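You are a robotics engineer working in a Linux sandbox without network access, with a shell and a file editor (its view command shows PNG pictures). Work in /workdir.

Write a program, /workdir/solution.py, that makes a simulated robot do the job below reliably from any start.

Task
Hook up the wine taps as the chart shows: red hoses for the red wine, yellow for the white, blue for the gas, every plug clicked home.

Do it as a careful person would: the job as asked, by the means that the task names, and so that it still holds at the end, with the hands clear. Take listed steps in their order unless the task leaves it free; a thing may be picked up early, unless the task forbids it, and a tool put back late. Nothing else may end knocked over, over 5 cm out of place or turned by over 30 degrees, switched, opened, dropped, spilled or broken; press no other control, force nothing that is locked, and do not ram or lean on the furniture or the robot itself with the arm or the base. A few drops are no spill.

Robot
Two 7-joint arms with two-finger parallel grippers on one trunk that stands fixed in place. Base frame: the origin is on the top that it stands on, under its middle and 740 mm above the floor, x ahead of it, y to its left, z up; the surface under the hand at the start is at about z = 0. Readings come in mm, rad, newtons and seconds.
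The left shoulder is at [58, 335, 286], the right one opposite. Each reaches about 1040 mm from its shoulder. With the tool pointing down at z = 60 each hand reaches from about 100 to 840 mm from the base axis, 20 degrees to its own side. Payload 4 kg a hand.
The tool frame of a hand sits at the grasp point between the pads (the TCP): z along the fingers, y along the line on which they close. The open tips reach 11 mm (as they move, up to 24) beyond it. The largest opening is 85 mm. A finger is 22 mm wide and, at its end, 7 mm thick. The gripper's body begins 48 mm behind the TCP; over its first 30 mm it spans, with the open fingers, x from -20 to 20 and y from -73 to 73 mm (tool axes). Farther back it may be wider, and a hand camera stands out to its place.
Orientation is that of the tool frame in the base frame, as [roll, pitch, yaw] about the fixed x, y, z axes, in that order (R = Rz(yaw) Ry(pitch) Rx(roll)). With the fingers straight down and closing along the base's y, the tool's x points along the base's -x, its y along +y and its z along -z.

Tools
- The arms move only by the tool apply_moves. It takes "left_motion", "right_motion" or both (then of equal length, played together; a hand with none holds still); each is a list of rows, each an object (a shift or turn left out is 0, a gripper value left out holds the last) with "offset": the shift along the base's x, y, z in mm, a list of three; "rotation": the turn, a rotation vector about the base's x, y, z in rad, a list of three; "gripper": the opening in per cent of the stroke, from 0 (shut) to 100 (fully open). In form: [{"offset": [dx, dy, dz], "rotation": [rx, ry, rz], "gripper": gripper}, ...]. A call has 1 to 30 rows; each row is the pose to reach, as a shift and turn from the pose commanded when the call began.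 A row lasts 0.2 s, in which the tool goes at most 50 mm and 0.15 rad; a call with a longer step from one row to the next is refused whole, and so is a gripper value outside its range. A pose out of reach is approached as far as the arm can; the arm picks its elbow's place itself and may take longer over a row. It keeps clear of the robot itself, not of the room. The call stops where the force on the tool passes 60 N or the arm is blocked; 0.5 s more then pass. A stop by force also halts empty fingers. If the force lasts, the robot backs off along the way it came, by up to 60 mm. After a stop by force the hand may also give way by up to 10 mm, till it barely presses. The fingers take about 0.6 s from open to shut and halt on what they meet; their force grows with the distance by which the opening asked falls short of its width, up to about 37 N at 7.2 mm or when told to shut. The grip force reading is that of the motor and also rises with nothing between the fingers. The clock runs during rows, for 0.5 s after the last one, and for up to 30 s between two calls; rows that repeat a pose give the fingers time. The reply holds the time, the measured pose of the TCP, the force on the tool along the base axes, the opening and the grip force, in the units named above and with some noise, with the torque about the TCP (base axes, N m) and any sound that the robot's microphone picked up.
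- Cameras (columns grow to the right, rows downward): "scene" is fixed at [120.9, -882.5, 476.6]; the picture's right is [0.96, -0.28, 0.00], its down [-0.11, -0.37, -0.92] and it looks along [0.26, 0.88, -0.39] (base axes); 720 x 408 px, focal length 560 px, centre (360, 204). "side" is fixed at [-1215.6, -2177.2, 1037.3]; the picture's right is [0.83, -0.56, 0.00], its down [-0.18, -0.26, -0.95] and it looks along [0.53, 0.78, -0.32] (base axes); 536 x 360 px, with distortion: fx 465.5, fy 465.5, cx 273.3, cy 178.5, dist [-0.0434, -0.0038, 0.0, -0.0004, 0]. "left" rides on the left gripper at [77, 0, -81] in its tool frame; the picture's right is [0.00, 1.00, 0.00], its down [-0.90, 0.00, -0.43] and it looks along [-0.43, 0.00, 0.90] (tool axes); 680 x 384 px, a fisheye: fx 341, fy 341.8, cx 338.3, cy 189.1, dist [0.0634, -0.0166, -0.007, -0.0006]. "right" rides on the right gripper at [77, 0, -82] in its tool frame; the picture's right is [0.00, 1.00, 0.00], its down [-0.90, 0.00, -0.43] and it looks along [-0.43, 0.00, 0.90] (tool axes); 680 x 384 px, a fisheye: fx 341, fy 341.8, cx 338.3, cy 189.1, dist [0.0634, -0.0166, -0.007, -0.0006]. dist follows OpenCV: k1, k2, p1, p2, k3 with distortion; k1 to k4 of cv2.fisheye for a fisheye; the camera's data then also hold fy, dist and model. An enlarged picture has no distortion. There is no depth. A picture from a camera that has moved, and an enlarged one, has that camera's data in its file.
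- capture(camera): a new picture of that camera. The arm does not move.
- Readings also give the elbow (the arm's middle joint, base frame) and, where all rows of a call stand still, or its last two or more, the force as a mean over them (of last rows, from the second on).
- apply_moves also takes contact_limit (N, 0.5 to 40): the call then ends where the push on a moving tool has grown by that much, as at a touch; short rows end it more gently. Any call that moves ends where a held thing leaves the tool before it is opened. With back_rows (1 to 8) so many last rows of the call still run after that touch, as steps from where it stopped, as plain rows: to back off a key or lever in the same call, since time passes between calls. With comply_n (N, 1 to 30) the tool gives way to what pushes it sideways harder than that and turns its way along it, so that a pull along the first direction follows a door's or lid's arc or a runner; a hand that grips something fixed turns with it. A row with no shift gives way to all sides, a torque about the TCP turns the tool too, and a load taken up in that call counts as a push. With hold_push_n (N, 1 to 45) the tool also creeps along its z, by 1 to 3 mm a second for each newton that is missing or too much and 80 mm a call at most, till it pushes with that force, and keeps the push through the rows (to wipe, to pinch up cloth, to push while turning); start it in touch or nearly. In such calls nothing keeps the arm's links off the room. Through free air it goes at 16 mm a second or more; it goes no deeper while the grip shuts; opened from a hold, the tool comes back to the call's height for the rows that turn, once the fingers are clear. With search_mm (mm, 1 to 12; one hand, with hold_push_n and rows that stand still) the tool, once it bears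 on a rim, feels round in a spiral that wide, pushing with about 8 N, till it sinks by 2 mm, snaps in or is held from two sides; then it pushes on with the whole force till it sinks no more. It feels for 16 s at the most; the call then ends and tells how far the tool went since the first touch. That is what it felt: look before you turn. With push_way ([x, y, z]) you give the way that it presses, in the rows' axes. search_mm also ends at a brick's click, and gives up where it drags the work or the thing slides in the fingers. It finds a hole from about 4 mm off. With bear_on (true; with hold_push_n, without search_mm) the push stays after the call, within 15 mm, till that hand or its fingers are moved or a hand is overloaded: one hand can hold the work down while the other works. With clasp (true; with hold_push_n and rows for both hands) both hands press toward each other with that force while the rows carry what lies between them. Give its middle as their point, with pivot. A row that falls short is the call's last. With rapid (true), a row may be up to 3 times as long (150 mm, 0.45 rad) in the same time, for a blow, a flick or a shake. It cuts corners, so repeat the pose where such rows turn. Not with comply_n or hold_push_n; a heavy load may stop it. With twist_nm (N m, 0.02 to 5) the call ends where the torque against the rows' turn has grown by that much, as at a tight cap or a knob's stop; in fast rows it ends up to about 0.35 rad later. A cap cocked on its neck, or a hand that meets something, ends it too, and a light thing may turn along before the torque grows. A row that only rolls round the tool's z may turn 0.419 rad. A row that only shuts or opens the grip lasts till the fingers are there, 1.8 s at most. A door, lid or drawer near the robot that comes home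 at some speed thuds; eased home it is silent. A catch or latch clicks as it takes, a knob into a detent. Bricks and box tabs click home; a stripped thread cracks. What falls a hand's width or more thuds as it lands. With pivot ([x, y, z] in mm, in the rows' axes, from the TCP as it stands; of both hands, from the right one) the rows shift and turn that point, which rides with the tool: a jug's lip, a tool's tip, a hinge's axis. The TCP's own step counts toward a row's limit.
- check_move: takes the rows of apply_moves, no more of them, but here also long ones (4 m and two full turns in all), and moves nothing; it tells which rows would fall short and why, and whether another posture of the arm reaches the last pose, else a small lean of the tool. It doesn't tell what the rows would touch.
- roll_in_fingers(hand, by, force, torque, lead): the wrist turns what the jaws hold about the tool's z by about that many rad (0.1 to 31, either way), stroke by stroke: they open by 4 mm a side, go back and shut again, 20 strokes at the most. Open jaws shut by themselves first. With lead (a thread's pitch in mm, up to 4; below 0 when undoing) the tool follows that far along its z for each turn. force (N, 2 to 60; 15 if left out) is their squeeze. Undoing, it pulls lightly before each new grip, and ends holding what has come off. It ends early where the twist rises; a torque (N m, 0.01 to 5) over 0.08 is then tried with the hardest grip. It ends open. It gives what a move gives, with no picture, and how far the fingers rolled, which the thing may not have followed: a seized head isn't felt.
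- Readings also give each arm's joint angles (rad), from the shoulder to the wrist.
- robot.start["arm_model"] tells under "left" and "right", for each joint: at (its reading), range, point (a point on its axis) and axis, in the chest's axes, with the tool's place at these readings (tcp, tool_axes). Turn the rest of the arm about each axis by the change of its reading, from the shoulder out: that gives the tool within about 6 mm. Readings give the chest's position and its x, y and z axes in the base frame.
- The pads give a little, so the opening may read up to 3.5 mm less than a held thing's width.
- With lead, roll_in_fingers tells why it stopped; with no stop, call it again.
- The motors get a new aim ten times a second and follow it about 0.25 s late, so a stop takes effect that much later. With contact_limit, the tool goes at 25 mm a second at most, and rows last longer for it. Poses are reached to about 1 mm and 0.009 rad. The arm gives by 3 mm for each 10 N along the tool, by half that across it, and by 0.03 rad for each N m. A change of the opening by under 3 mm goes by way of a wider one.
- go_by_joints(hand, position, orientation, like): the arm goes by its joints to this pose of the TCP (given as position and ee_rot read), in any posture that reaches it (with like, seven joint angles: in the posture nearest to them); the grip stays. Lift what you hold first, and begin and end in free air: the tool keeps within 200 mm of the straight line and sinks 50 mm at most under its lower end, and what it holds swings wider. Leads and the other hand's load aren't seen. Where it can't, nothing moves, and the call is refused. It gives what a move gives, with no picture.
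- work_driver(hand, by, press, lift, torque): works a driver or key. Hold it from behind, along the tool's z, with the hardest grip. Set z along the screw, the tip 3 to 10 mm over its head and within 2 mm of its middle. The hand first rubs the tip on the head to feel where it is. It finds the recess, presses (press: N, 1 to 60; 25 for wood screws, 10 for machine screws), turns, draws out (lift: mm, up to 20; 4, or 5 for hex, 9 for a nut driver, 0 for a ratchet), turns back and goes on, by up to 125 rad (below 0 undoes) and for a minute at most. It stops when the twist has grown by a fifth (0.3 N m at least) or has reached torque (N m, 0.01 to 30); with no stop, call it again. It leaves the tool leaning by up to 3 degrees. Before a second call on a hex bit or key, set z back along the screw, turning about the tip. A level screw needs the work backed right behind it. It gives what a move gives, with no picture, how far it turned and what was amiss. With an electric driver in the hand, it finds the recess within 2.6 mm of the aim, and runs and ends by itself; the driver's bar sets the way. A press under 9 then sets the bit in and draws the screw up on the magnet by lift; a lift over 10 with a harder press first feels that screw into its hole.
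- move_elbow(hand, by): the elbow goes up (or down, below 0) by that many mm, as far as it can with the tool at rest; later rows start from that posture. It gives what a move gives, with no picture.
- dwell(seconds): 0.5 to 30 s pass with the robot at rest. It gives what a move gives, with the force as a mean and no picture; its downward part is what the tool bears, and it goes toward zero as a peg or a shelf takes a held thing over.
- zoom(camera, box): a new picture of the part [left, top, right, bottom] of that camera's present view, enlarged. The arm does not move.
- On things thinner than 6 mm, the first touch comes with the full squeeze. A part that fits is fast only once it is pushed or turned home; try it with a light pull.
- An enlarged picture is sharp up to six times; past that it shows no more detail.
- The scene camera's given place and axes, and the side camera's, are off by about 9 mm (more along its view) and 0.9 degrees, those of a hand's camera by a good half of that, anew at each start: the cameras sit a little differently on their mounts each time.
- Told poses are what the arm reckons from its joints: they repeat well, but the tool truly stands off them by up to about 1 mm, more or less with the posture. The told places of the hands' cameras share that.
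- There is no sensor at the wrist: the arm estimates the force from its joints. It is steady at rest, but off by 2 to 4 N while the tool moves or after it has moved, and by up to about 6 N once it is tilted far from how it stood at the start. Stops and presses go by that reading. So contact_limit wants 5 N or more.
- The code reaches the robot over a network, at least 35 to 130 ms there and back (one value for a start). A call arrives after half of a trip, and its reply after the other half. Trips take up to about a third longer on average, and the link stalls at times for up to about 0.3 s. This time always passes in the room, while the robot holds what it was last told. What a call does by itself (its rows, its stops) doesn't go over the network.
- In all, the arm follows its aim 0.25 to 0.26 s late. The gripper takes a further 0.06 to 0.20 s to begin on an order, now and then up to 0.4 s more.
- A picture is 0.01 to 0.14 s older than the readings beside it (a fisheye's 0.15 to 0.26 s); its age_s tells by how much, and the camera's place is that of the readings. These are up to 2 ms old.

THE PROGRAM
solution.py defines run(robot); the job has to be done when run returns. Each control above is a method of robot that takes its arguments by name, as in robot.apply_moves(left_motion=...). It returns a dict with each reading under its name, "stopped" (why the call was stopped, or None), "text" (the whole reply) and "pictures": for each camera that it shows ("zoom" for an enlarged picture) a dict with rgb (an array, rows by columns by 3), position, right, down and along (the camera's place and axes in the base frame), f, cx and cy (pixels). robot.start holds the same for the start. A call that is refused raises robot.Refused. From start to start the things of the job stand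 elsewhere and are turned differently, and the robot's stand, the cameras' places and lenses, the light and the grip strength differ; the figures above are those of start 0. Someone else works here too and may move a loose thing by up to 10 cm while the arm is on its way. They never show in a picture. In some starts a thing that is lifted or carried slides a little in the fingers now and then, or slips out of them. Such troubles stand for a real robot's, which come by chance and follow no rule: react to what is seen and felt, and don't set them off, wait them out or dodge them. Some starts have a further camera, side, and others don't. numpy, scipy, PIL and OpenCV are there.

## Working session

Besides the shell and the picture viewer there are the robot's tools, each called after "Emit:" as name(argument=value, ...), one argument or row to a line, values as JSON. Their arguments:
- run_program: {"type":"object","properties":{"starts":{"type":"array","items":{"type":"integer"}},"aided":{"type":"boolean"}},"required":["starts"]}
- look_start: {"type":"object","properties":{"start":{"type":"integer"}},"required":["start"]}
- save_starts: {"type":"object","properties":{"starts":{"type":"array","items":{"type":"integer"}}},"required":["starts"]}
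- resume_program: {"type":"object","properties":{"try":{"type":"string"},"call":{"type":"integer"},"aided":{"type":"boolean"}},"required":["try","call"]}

Start 0 reads:
clock: 0.0
left_position: [501.1, 211.6, 282.8]
left_ee_rot: [-3.142, 0.001, -3.14]
left_contact_force: [0.0, 0.0, 0.0]
left_ft_torque: [0.0, 0.0, 0.0]
left_grip_width: 85.3
left_grasp_force: 0.1
left_joint angles: [-0.304, 0.527, -0.922, 1.45, 0.422, 1.368, 2.506]
left_elbow: [255.1, 399.9, 652.1]
right_position: [417.8, -192.4, 286.3]
right_ee_rot: [3.14, 0.002, -3.142]
right_contact_force: [0.0, 0.0, 0.0]
right_ft_torque: [0.0, 0.0, 0.0]
right_grip_width: 85.3
right_grasp_force: 0.0
right_joint angles: [-0.374, 0.353, -0.998, 1.674, 0.307, 1.283, 2.456]
right_elbow: [188.1, -389.0, 683.0]
chest position: [-0.0, -0.0, 285.7]
chest axes: [[1.0, 0.0, 0.0], [0.0, 1.0, 0.0], [0.0, 0.0, 1.0]]
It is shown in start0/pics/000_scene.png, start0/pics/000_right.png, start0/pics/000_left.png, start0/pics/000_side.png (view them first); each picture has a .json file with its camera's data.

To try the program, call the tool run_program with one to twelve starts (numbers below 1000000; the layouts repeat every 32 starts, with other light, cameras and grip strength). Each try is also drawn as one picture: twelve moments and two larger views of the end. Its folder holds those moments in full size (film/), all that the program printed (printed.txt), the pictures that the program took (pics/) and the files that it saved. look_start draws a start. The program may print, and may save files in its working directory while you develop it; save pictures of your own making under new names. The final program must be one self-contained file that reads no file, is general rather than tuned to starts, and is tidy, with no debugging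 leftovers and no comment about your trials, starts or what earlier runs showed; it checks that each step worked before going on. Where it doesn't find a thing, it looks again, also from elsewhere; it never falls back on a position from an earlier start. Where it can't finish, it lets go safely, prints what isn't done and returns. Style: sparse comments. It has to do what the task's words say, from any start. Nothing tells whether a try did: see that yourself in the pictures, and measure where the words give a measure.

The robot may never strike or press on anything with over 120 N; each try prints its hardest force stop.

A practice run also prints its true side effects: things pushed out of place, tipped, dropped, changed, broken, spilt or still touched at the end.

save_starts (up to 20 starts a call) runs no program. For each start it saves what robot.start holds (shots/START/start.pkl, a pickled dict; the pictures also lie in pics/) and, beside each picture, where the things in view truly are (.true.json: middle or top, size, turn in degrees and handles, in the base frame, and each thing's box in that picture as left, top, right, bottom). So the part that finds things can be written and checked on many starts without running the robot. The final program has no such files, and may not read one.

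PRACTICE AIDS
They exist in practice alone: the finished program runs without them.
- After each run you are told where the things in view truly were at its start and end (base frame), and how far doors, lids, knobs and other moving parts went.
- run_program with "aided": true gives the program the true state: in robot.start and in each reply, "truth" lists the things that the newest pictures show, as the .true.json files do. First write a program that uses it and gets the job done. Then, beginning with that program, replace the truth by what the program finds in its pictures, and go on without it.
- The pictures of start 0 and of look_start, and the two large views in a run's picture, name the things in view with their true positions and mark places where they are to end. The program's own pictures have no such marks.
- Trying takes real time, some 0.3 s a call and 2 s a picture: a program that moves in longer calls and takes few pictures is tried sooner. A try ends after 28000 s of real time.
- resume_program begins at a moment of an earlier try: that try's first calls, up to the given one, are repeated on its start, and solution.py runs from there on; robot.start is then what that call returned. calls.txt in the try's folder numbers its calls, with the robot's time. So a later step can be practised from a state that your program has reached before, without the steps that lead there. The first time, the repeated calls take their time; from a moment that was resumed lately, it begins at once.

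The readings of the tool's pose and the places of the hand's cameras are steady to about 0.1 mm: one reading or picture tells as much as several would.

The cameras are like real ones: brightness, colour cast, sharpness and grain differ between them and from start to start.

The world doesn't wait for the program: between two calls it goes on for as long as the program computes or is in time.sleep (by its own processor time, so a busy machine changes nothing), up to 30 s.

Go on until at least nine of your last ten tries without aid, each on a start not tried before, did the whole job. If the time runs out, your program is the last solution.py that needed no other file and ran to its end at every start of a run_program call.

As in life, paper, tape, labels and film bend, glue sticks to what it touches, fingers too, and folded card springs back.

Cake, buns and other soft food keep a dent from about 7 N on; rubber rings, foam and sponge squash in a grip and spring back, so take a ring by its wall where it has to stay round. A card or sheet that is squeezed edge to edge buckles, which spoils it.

```bash
cd /workdir; ls -laR . | head -50; cat start0/pics/*.json; nproc; free -g; python3 -c "import cv2, scipy, numpy; print(cv2.__version__, scipy.__version__, numpy.__version__)"
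```

```text
.:
total 16
drwxr-xr-x  4 agent agent 4096 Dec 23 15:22 .
drwxr-xr-x 22 root  root  4096 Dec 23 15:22 ..
drwxr-xr-x  2 agent agent 4096 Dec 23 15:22 pics
drwxr-xr-x  3 agent agent 4096 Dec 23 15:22 start0

./pics:
total 8
drwxr-xr-x 2 agent agent 4096 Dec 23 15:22 .
drwxr-xr-x 4 agent agent 4096 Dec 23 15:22 ..

./start0:
total 12
drwxr-xr-x 3 agent agent 4096 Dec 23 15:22 .
drwxr-xr-x 4 agent agent 4096 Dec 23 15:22 ..
drwxr-xr-x 2 agent agent 4096 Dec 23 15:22 pics

./start0/pics:
total 1392
drwxr-xr-x 2 agent agent   4096 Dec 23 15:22 .
drwxr-xr-x 3 agent agent   4096 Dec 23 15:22 ..
-rw-r--r-- 1 agent agent    269 Jan  1  1970 000_left.json
-rw-r--r-- 1 agent agent 314320 Jan  1  1970 000_left.png
-rw-r--r-- 1 agent agent    270 Jan  1  1970 000_right.json
-rw-r--r-- 1 agent agent 415676 Jan  1  1970 000_right.png
-rw-r--r-- 1 agent agent    196 Jan  1  1970 000_scene.json
-rw-r--r-- 1 agent agent 377352 Jan  1  1970 000_scene.png
-rw-r--r-- 1 agent agent    276 Jan  1  1970 000_side.json
-rw-r--r-- 1 agent agent 286394 Jan  1  1970 000_side.png
{"position": [425.1, 212.1, 364.5], "right": [-0.0005, 1.0, 0.0001], "down": [0.9018, 0.0004, 0.4324], "along": [0.4323, 0.0003, -0.9018], "f": 341.0, "cx": 338.3, "cy": 189.1, "fy": 341.8, "dist": [0.0634, -0.0166, -0.007, -0.0006], "model": "fisheye", "age_s": 0.214}{"position": [342.1, -194.0, 366.8], "right": [0.0012, 1.0, 0.0019], "down": [0.9021, -0.0019, 0.4316], "along": [0.4316, 0.0012, -0.9021], "f": 341.0, "cx": 338.3, "cy": 189.1, "fy": 341.8, "dist": [0.0634, -0.0166, -0.007, -0.0006], "model": "fisheye", "age_s": 0.253}{"position": [120.9, -882.5, 476.6], "right": [0.9594, -0.2821, 0.0], "down": [-0.1101, -0.3744, -0.9207], "along": [0.2598, 0.8833, -0.3902], "f": 560.5, "cx": 360.0, "cy": 204.0, "age_s":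 0.105}{"position": [-1215.6, -2177.2, 1037.3], "right": [0.828, -0.5608, 0.0], "down": [-0.1791, -0.2644, -0.9476], "along": [0.5314, 0.7846, -0.3193], "f": 465.5, "cx": 273.3, "cy": 178.5, "fy": 465.5, "dist": [-0.0434, -0.0038, 0.0, -0.0004, 0], "model": "radial", "age_s": 0.092}2
               total        used        free      shared  buff/cache   available
Mem:               3           0           3           0           0           3
Swap:              0           0           0
4.12.0 1.16.1 2.3.5
```

View /workdir/start0/pics/000_scene.png

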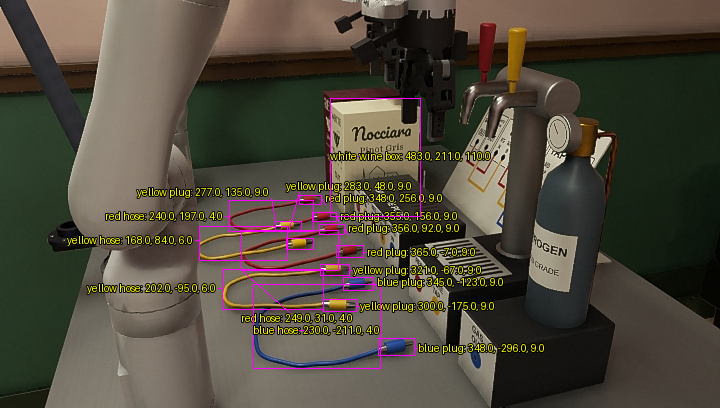

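View /workdir/start0/pics/000_right.png

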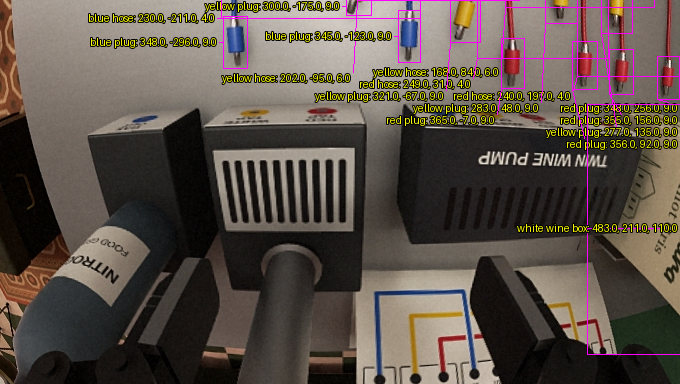

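View /workdir/start0/pics/000_left.png

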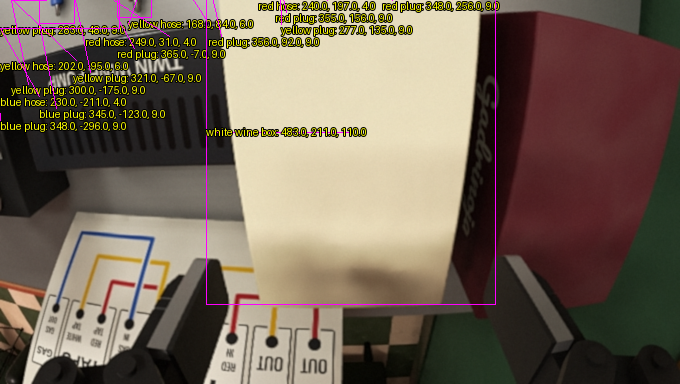

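View /workdir/start0/pics/000_side.png

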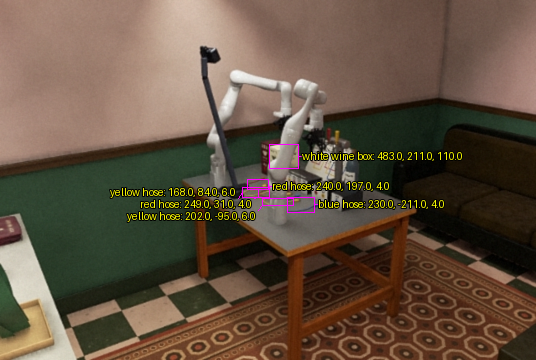

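Emit:
save_starts(
  starts=[0,1,2,3,4,5,6,7,8,9,10,11,12,13,14,15],
)

```text
shots/0: start.pkl, pics/000_scene.true.json, pics/000_right.true.json, pics/000_left.true.json, pics/000_side.true.json
shots/1: start.pkl, pics/000_scene.true.json, pics/000_right.true.json, pics/000_left.true.json, pics/000_side.true.json
shots/2: start.pkl, pics/000_scene.true.json, pics/000_right.true.json, pics/000_left.true.json, pics/000_side.true.json
shots/3: start.pkl, pics/000_scene.true.json, pics/000_right.true.json, pics/000_left.true.json, pics/000_side.true.json
shots/4: start.pkl, pics/000_scene.true.json, pics/000_right.true.json, pics/000_left.true.json, pics/000_side.true.json
shots/5: start.pkl, pics/000_scene.true.json, pics/000_right.true.json, pics/000_left.true.json, pics/000_side.true.json
shots/6: start.pkl, pics/000_scene.true.json, pics/000_right.true.json, pics/000_left.true.json, pics/000_side.true.json
shots/7: start.pkl, pics/000_scene.true.json, pics/000_right.true.json, pics/000_left.true.json, pics/000_side.true.json
shots/8: start.pkl, pics/000_scene.true.json, pics/000_right.true.json, pics/000_left.true.json, pics/000_side.true.json
shots/9: start.pkl, pics/000_scene.true.json, pics/000_right.true.json, pics/000_left.true.json, pics/000_side.true.json
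shots/10: start.pkl, pics/000_scene.true.json, pics/000_right.true.json, pics/000_left.true.json, pics/000_side.true.json
shots/11: start.pkl, pics/000_scene.true.json, pics/000_right.true.json, pics/000_left.true.json, pics/000_side.true.json
shots/12: start.pkl, pics/000_scene.true.json, pics/000_right.true.json, pics/000_left.true.json, pics/000_side.true.json
shots/13: start.pkl, pics/000_scene.true.json, pics/000_right.true.json, pics/000_left.true.json, pics/000_side.true.json
shots/14: start.pkl, pics/000_scene.true.json, pics/000_right.true.json, pics/000_left.true.json, pics/000_side.true.json
shots/15: start.pkl, pics/000_scene.true.json, pics/000_right.true.json, pics/000_left.true.json, pics/000_side.true.json
```

Emit:
look_start(
  start=1,
)

```text
clock: 0.0
left_position: [411.7, 355.1, 283.0]
left_ee_rot: [-3.141, 0.002, 3.14]
left_contact_force: [0.0, 0.0, 0.0]
left_ft_torque: [0.0, 0.0, 0.0]
left_grip_width: 85.1
left_grasp_force: 0.1
left_joint angles: [-2.267, -0.819, -1.255, 1.766, -0.771, 1.66, -2.086]
left_elbow: [251.8, 84.9, 569.1]
right_position: [445.9, -110.6, 278.9]
right_ee_rot: [-3.142, 0.002, -3.14]
right_contact_force: [0.0, 0.0, 0.0]
right_ft_torque: [0.0, 0.0, 0.0]
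right_grip_width: 85.1
right_grasp_force: 0.1
right_joint angles: [0.131, 0.405, -0.565, 1.508, 0.222, 1.29, 2.423]
right_elbow: [221.9, -315.1, 674.0]
chest position: [0.1, -0.1, 285.7]
chest axes: [[1.0, -0.0002, 0.0], [0.0002, 1.0, 0.0], [0.0, 0.0, 1.0]]
head pan, tilt: [0.094, 1.114]
pictures: runs/002_start1/pics/000_scene.png, runs/002_start1/pics/000_right.png, runs/002_start1/pics/000_left.png, runs/002_start1/pics/000_side.png
```

```bash
cd /workdir; ls shots/0 shots/0/pics; python3 -c "
import json
d=json.load(open('shots/0/pics/000_scene.true.json'))
for t in (d if isinstance(d,list) else d.items()): print(t)
d=json.load(open('shots/0/pics/000_right.true.json'))
for t in (d if isinstance(d,list) else d.items()): print(t)
import pickle
s=pickle.load(open('shots/0/start.pkl','rb'))
for k,v in s.items():
    if k=='pictures':
        for c,p in v.items(): print(c,{a:(b if a!='rgb' else b.shape) for a,b in p.items()})
    else: print(k,repr(v))
"
```

```text
shots/0:
pics
start.pkl

shots/0/pics:
000_left.json
000_left.png
000_left.true.json
000_right.json
000_right.png
000_right.true.json
000_scene.json
000_scene.png
000_scene.true.json
000_side.json
000_side.png
000_side.true.json
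('time_s', 0.0)
('things', [{'name': 'red hose', 'centre': [240.0, 197.0, 4.0], 'corners': [[333.0, 154.0, 8.0], [325.0, 254.0, 8.0], [173.0, 221.0, 3.0], [191.0, 155.0, 3.0]], 'top_z': 8.0, 'box': [229, 200, 313, 231]}, {'name': 'red plug', 'centre': [348.0, 256.0, 9.0], 'size': [17.0, 17.0, 50.0], 'yaw': -85.0, 'tilt': 90, 'foot_top_z': [0.0, 17.0], 'box': [299, 195, 321, 204]}, {'name': 'red plug', 'centre': [355.0, 156.0, 9.0], 'size': [17.0, 17.0, 50.0], 'yaw': -85.0, 'tilt': 90, 'foot_top_z': [0.0, 17.0], 'box': [312, 212, 336, 221]}, {'name': 'yellow hose', 'centre': [168.0, 84.0, 6.0], 'corners': [[260.0, 46.0, 10.0], [254.0, 134.0, 8.0], [108.0, 114.0, 3.0], [116.0, 40.0, 8.0]], 'top_z': 10.0, 'box': [199, 226, 287, 260]}, {'name': 'yellow plug', 'centre': [277.0, 135.0, 9.0], 'size': [17.0, 17.0, 50.0], 'yaw': -89.0, 'tilt': 90, 'foot_top_z': [0.0, 17.0], 'box': [275, 221, 301, 231]}, {'name': 'yellow plug', 'centre': [283.0, 48.0, 9.0], 'size': [17.0, 17.0, 50.0], 'yaw': -85.0, 'tilt': 87, 'foot_top_z': [-2.0, 20.0], 'box': [286, 238, 313, 249]}, {'name': 'red hose', 'centre': [249.0, 31.0, 4.0], 'corners': [[342.0, -10.0, 8.0], [333.0, 90.0, 8.0], [182.0, 54.0, 3.0], [201.0, -12.0, 3.0]], 'top_z': 8.0, 'box': [241, 230, 338, 270]}, {'name': 'red plug', 'centre': [356.0, 92.0, 9.0], 'size': [17.0, 17.0, 50.0], 'yaw': -84.0, 'tilt': 90, 'foot_top_z': [0.0, 17.0], 'box': [319, 224, 344, 234]}, {'name': 'red plug', 'centre': [365.0, -7.0, 9.0], 'size': [17.0, 17.0, 50.0], 'yaw': -85.0, 'tilt': 90, 'foot_top_z': [0.0, 17.0], 'box': [336, 245, 363, 257]}, {'name': 'yellow hose', 'centre': [202.0, -95.0, 6.0], 'corners': [[299.0, -62.0, 8.0], [158.0, -46.0, 3.0], [141.0, -123.0, 9.0], [278.0, -168.0, 10.0]], 'top_z': 10.0, 'box': [222, 269, 323, 309]}, {'name': 'yellow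 plug', 'centre': [321.0, -67.0, 9.0], 'size': [17.0, 17.0, 50.0], 'yaw': -102.0, 'tilt': 90, 'foot_top_z': [0.0, 17.0], 'box': [320, 264, 349, 275]}, {'name': 'yellow plug', 'centre': [300.0, -175.0, 9.0], 'size': [17.0, 17.0, 50.0], 'yaw': -106.0, 'tilt': 87, 'foot_top_z': [-2.0, 19.0], 'box': [323, 299, 356, 311]}, {'name': 'blue hose', 'centre': [230.0, -211.0, 4.0], 'corners': [[325.0, -296.0, 8.0], [322.0, -123.0, 8.0], [191.0, -145.0, 3.0], [177.0, -261.0, 3.0]], 'top_z': 8.0, 'box': [253, 284, 380, 368]}, {'name': 'blue plug', 'centre': [345.0, -123.0, 9.0], 'size': [17.0, 17.0, 50.0], 'yaw': -90.0, 'tilt': 90, 'foot_top_z': [0.0, 17.0], 'box': [343, 277, 373, 290]}, {'name': 'blue plug', 'centre': [348.0, -296.0, 9.0], 'size': [17.0, 17.0, 50.0], 'yaw': -89.0, 'tilt': 90, 'foot_top_z': [0.0, 17.0], 'box': [378, 338, 414, 355]}, {'name': 'white wine box', 'centre': [483.0, 211.0, 110.0], 'size': [100.0, 165.0, 220.0], 'yaw': -89.0, 'tilt': 0, 'foot_top_z': [0.0, 220.0], 'box': [330, 98, 420, 216]}])
('time_s', 0.0)
('things', [{'name': 'red hose', 'centre': [240.0, 197.0, 4.0], 'corners': [[333.0, 154.0, 8.0], [325.0, 254.0, 8.0], [173.0, 221.0, 3.0], [191.0, 155.0, 3.0]], 'top_z': 8.0, 'box': [577, -93, 697, 76]}, {'name': 'red plug', 'centre': [348.0, 256.0, 9.0], 'size': [17.0, 17.0, 50.0], 'yaw': -85.0, 'tilt': 90, 'foot_top_z': [0.0, 17.0], 'box': [657, 56, 679, 99]}, {'name': 'red plug', 'centre': [355.0, 156.0, 9.0], 'size': [17.0, 17.0, 50.0], 'yaw': -85.0, 'tilt': 90, 'foot_top_z': [0.0, 17.0], 'box': [609, 49, 633, 94]}, {'name': 'yellow hose', 'centre': [168.0, 84.0, 6.0], 'corners': [[260.0, 46.0, 10.0], [254.0, 134.0, 8.0], [108.0, 114.0, 3.0], [116.0, 40.0, 8.0]], 'top_z': 10.0, 'box': [505, -164, 654, 7]}, {'name': 'yellow plug', 'centre': [277.0,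 135.0, 9.0], 'size': [17.0, 17.0, 50.0], 'yaw': -89.0, 'tilt': 90, 'foot_top_z': [0.0, 17.0], 'box': [601, -20, 632, 33]}, {'name': 'yellow plug', 'centre': [283.0, 48.0, 9.0], 'size': [17.0, 17.0, 50.0], 'yaw': -85.0, 'tilt': 87, 'foot_top_z': [-2.0, 20.0], 'box': [545, -31, 577, 23]}, {'name': 'red hose', 'centre': [249.0, 31.0, 4.0], 'corners': [[342.0, -10.0, 8.0], [333.0, 90.0, 8.0], [182.0, 54.0, 3.0], [201.0, -12.0, 3.0]], 'top_z': 8.0, 'box': [477, -115, 608, 58]}, {'name': 'red plug', 'centre': [356.0, 92.0, 9.0], 'size': [17.0, 17.0, 50.0], 'yaw': -84.0, 'tilt': 90, 'foot_top_z': [0.0, 17.0], 'box': [572, 41, 597, 89]}, {'name': 'red plug', 'centre': [365.0, -7.0, 9.0], 'size': [17.0, 17.0, 50.0], 'yaw': -85.0, 'tilt': 90, 'foot_top_z': [0.0, 17.0], 'box': [501, 38, 524, 88]}, {'name': 'yellow hose', 'centre': [202.0, -95.0, 6.0], 'corners': [[299.0, -62.0, 8.0], [158.0, -46.0, 3.0], [141.0, -123.0, 9.0], [278.0, -168.0, 10.0]], 'top_z': 10.0, 'box': [357, -164, 519, 0]}, {'name': 'yellow plug', 'centre': [321.0, -67.0, 9.0], 'size': [17.0, 17.0, 50.0], 'yaw': -102.0, 'tilt': 90, 'foot_top_z': [0.0, 17.0], 'box': [450, -10, 480, 42]}, {'name': 'yellow plug', 'centre': [300.0, -175.0, 9.0], 'size': [17.0, 17.0, 50.0], 'yaw': -106.0, 'tilt': 87, 'foot_top_z': [-2.0, 19.0], 'box': [346, -36, 371, 15]}, {'name': 'blue hose', 'centre': [230.0, -211.0, 4.0], 'corners': [[325.0, -296.0, 8.0], [322.0, -123.0, 8.0], [191.0, -145.0, 3.0], [177.0, -261.0, 3.0]], 'top_z': 8.0, 'box': [221, -133, 420, 18]}, {'name': 'blue plug', 'centre': [345.0, -123.0, 9.0], 'size': [17.0, 17.0, 50.0], 'yaw': -90.0, 'tilt': 90, 'foot_top_z': [0.0, 17.0], 'box': [398, 10, 420, 62]}, {'name': 'blue plug', 'centre': [348.0, -296.0, 9.0], 'size': [17.0, 17.0, 50.0], 'yaw': -89.0, 'tilt': 90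, 'foot_top_z': [0.0, 17.0], 'box': [223, 16, 247, 68]}, {'name': 'white wine box', 'centre': [483.0, 211.0, 110.0], 'size': [100.0, 165.0, 220.0], 'yaw': -89.0, 'tilt': 0, 'foot_top_z': [0.0, 220.0], 'box': [587, 104, 737, 354]}])
stopped None
text 'clock: 0.0\nleft_position: [501.1, 211.6, 282.8]\nleft_ee_rot: [-3.142, 0.001, -3.14]\nleft_contact_force: [0.0, 0.0, 0.0]\nleft_ft_torque: [0.0, 0.0, 0.0]\nleft_grip_width: 85.3\nleft_grasp_force: 0.1\nleft_joint angles: [-0.304, 0.527, -0.922, 1.45, 0.422, 1.368, 2.506]\nleft_elbow: [255.1, 399.9, 652.1]\nright_position: [417.8, -192.4, 286.3]\nright_ee_rot: [3.14, 0.002, -3.142]\nright_contact_force: [0.0, 0.0, 0.0]\nright_ft_torque: [0.0, 0.0, 0.0]\nright_grip_width: 85.3\nright_grasp_force: 0.0\nright_joint angles: [-0.374, 0.353, -0.998, 1.674, 0.307, 1.283, 2.456]\nright_elbow: [188.1, -389.0, 683.0]\nchest position: [-0.0, -0.0, 285.7]\nchest axes: [[1.0, 0.0, 0.0], [0.0, 1.0, 0.0], [0.0, 0.0, 1.0]]'
clock 0.0
left_position [501.1, 211.6, 282.8]
left_ee_rot [-3.142, 0.001, -3.14]
left_contact_force [0.0, 0.0, 0.0]
left_ft_torque [0.0, 0.0, 0.0]
left_grip_width 85.3
left_grasp_force 0.1
left_joint angles [-0.304, 0.527, -0.922, 1.45, 0.422, 1.368, 2.506]
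left_elbow [255.1, 399.9, 652.1]
right_position [417.8, -192.4, 286.3]
right_ee_rot [3.14, 0.002, -3.142]
right_contact_force [0.0, 0.0, 0.0]
right_ft_torque [0.0, 0.0, 0.0]
right_grip_width 85.3
right_grasp_force 0.0
right_joint angles [-0.374, 0.353, -0.998, 1.674, 0.307, 1.283, 2.456]
right_elbow [188.1, -389.0, 683.0]
chest position [-0.0, -0.0, 285.7]
chest axes [[1.0, 0.0, 0.0], [0.0, 1.0, 0.0], [0.0, 0.0, 1.0]]
scene {'position': array([ 120.9, -882.5,  476.6]), 'right': array([ 0.9594, -0.2821,  0.    ]), 'down': array([-0.1101, -0.3744, -0.9207]), 'along': array([ 0.2598,  0.8833, -0.3902]), 'f': 560.5, 'cx': 360.0, 'cy': 204.0, 'age_s': 0.105, 'rgb': (408, 720, 3)}
right {'position': array([ 342.1, -194. ,  366.8]), 'right': array([0.0012, 1.    , 0.0019]), 'down': array([ 0.9021, -0.0019,  0.4316]), 'along': array([ 0.4316,  0.0012, -0.9021]), 'f': 341.0, 'cx': 338.3, 'cy': 189.1, 'fy': 341.8, 'dist': array([ 0.0634, -0.0166, -0.007 , -0.0006]), 'model': 'fisheye', 'age_s': 0.253, 'rgb': (384, 680, 3)}
left {'position': array([425.1, 212.1, 364.5]), 'right': array([-5.e-04,  1.e+00,  1.e-04]), 'down': array([9.018e-01, 4.000e-04, 4.324e-01]), 'along': array([ 4.323e-01,  3.000e-04, -9.018e-01]), 'f': 341.0, 'cx': 338.3, 'cy': 189.1, 'fy': 341.8, 'dist': array([ 0.0634, -0.0166, -0.007 , -0.0006]), 'model': 'fisheye', 'age_s': 0.214, 'rgb': (384, 680, 3)}
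side {'position': array([-1215.6, -2177.2,  1037.3]), 'right': array([ 0.828 , -0.5608,  0.    ]), 'down': array([-0.1791, -0.2644, -0.9476]), 'along': array([ 0.5314,  0.7846, -0.3193]), 'f': 465.5, 'cx': 273.3, 'cy': 178.5, 'fy': 465.5, 'dist': array([-0.0434, -0.0038,  0.    , -0.0004,  0.    ]), 'model': 'radial', 'age_s': 0.092, 'rgb': (360, 536, 3)}
arm_model {'left': {'at': [-0.30439, 0.52709, -0.92153, 1.45037, 0.42185, 1.36921, 2.50629], 'range': [[-3.05433, 3.05433], [-2.19911, 2.19911], [-3.05433, 3.05433], [0.03491, 2.53073], [-3.05433, 3.05433], [-2.04204, 2.04204], [-3.05433, 3.05433]], 'point': [[60.0, 330.0, -128.3], [58.4, 335.1, 0.0], [157.4, 372.9, 181.9], [255.3, 399.6, 366.3], [416.9, 273.6, 327.5], [500.4, 211.9, 306.6], [500.7, 211.7, 139.1]], 'axis': [[0.0, 0.0, -1.0], [-0.2997, 0.954, 0.0], [0.4798, 0.1507, 0.8643], [0.4756, 0.7832, -0.4006], [0.7896, -0.5808, -0.198], [0.5926, 0.8055, 0.0009], [0.0024, -0.0007, -1.0]], 'slides': [False, False, False, False, False, False, False], 'tcp': [501.1, 211.6, -2.9], 'tool_axes': [[-1.0, -0.001, -0.0024], [-0.001, 1.0, -0.0007], [0.0024, -0.0007, -1.0]]}, 'right': {'at': [-0.37315, 0.35273, -0.99833, 1.67325, 0.3077, 1.28317, 2.45585], 'range': [[-3.05433, 3.05433], [-2.19911, 2.19911], [-3.05433, 3.05433], [0.03491, 2.53073], [-3.05433, 3.05433], [-2.04204, 2.04204], [-3.05433, 3.05433]], 'point': [[60.0, -330.0, -128.3], [58.0, -335.0, 0.0], [123.4, -367.4, 197.5], [187.6, -388.9, 396.8], [339.0, -257.3, 339.8], [417.6, -192.9, 309.9], [417.8, -192.6, 142.5]], 'axis': [[0.0, 0.0, 1.0], [0.3646, 0.9312, 0.0], [-0.3216, 0.1259, -0.9385], [-0.537, 0.7921, 0.2903], [-0.7429, -0.6071, 0.2821], [-0.6328, 0.7743, -0.0002], [-0.0015, -0.0009, 1.0]], 'slides': [False, False, False, False, False, False, False], 'tcp':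 [418.0, -192.4, 0.4], 'tool_axes': [[-1.0, 0.0005, -0.0015], [0.0005, 1.0, 0.0009], [0.0015, 0.0009, -1.0]]}}
```

```bash
cd /workdir; mkdir -p tmp; python3 -c "
import pickle,cv2,numpy as np
for g in range(4):
    ims=[]
    for i in range(4*g,4*g+4):
        s=pickle.load(open(f'shots/{i}/start.pkl','rb'))
        im=s['pictures']['scene']['rgb'][:,:,::-1].copy()
        print(i,im.shape,{k:v['rgb'].shape for k,v in s['pictures'].items()},s['pictures']['scene']['position'],s['left_position'],s['right_position'])
        im=cv2.resize(im,(900,510),interpolation=cv2.INTER_CUBIC)
        cv2.putText(im,str(i),(10,30),0,1,(255,255,0),2)
        ims.append(im)
    cv2.imwrite(f'tmp/scene{g}.png',np.vstack([np.hstack(ims[:2]),np.hstack(ims[2:])]))
"
```

```text
0 (408, 720, 3) {'scene': (408, 720, 3), 'right': (384, 680, 3), 'left': (384, 680, 3), 'side': (360, 536, 3)} [ 120.9 -882.5  476.6] [501.1, 211.6, 282.8] [417.8, -192.4, 286.3]
1 (408, 720, 3) {'scene': (408, 720, 3), 'right': (384, 680, 3), 'left': (384, 680, 3), 'side': (360, 536, 3)} [-92.6   6.4 793.6] [411.7, 355.1, 283.0] [445.9, -110.6, 278.9]
2 (408, 720, 3) {'scene': (408, 720, 3), 'right': (384, 680, 3), 'left': (384, 680, 3), 'side': (360, 536, 3)} [ 117.6 -864.8  436.5] [477.5, 259.4, 326.2] [432.9, -155.5, 318.8]
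3 (408, 720, 3) {'scene': (408, 720, 3), 'right': (384, 680, 3), 'left': (384, 680, 3), 'side': (360, 536, 3)} [ 166.1 -792.1  676.1] [347.4, 144.8, 382.0] [437.4, -141.8, 332.0]
4 (408, 720, 3) {'scene': (408, 720, 3), 'right': (384, 680, 3), 'left': (384, 680, 3), 'side': (360, 536, 3)} [  93.7 -928.7  385.2] [405.8, 216.4, 351.9] [437.5, -140.1, 332.0]
5 (408, 720, 3) {'scene': (408, 720, 3), 'right': (384, 680, 3), 'left': (384, 680, 3), 'side': (360, 536, 3)} [ 111.8 -874.2  369.3] [337.2, 167.4, 383.4] [361.4, -103.5, 365.2]
6 (408, 720, 3) {'scene': (408, 720, 3), 'right': (384, 680, 3), 'left': (384, 680, 3), 'side': (360, 536, 3)} [ 162.5   10.6 1092.2] [437.9, 139.1, 332.1] [411.1, -206.5, 295.3]
7 (408, 720, 3) {'scene': (408, 720, 3), 'right': (384, 680, 3), 'left': (384, 680, 3), 'side': (360, 536, 3)} [ 112.5 -873.6  374.8] [425.7, 173.6, 316.9] [427.6, -168.0, 282.2]
8 (408, 720, 3) {'scene': (408, 720, 3), 'right': (384, 680, 3), 'left': (384, 680, 3), 'side': (360, 536, 3)} [  39.7  161.  1078.4] [395.1, 372.8, 368.6] [374.7, -34.6, 296.0]
9 (408, 720, 3) {'scene': (408, 720, 3), 'right': (384, 680, 3), 'left': (384, 680, 3), 'side': (360, 536, 3)} [ -35.4   20.5 1047.5] [427.2, 169.5, 373.2] [349.2, -139.2, 385.2]
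10 (408, 720, 3) {'scene': (408, 720, 3), 'right': (384, 680, 3), 'left': (384, 680, 3), 'side': (360, 536, 3)} [ -27.3   60.9 1047.8] [492.0, 388.4, 292.8] [366.6, -85.1, 328.0]
11 (408, 720, 3) {'scene': (408, 720, 3), 'right': (384, 680, 3), 'left': (384, 680, 3), 'side': (360, 536, 3)} [ 145.6 -798.6  815.5] [453.8, 74.3, 361.6] [356.1, -290.1, 382.5]
12 (408, 720, 3) {'scene': (408, 720, 3), 'right': (384, 680, 3), 'left': (384, 680, 3), 'side': (360, 536, 3)} [ 155.4  -11.1 1083.6] [458.6, 21.5, 384.6] [489.3, -488.7, 342.5]
13 (408, 720, 3) {'scene': (408, 720, 3), 'right': (384, 680, 3), 'left': (384, 680, 3), 'side': (360, 536, 3)} [  31.5 -774.5  448.1] [543.9, 425.5, 277.2] [446.1, -111.1, 329.0]
14 (408, 720, 3) {'scene': (408, 720, 3), 'right': (384, 680, 3), 'left': (384, 680, 3), 'side': (360, 536, 3)} [  98.4   37.9 1100.7] [401.9, 222.2, 323.2] [359.2, -112.5, 363.0]
15 (408, 720, 3) {'scene': (408, 720, 3), 'right': (384, 680, 3), 'left': (384, 680, 3), 'side': (360, 536, 3)} [ -17.  -134.1 1064.2] [431.3, 160.7, 292.1] [382.7, -255.0, 309.9]
```

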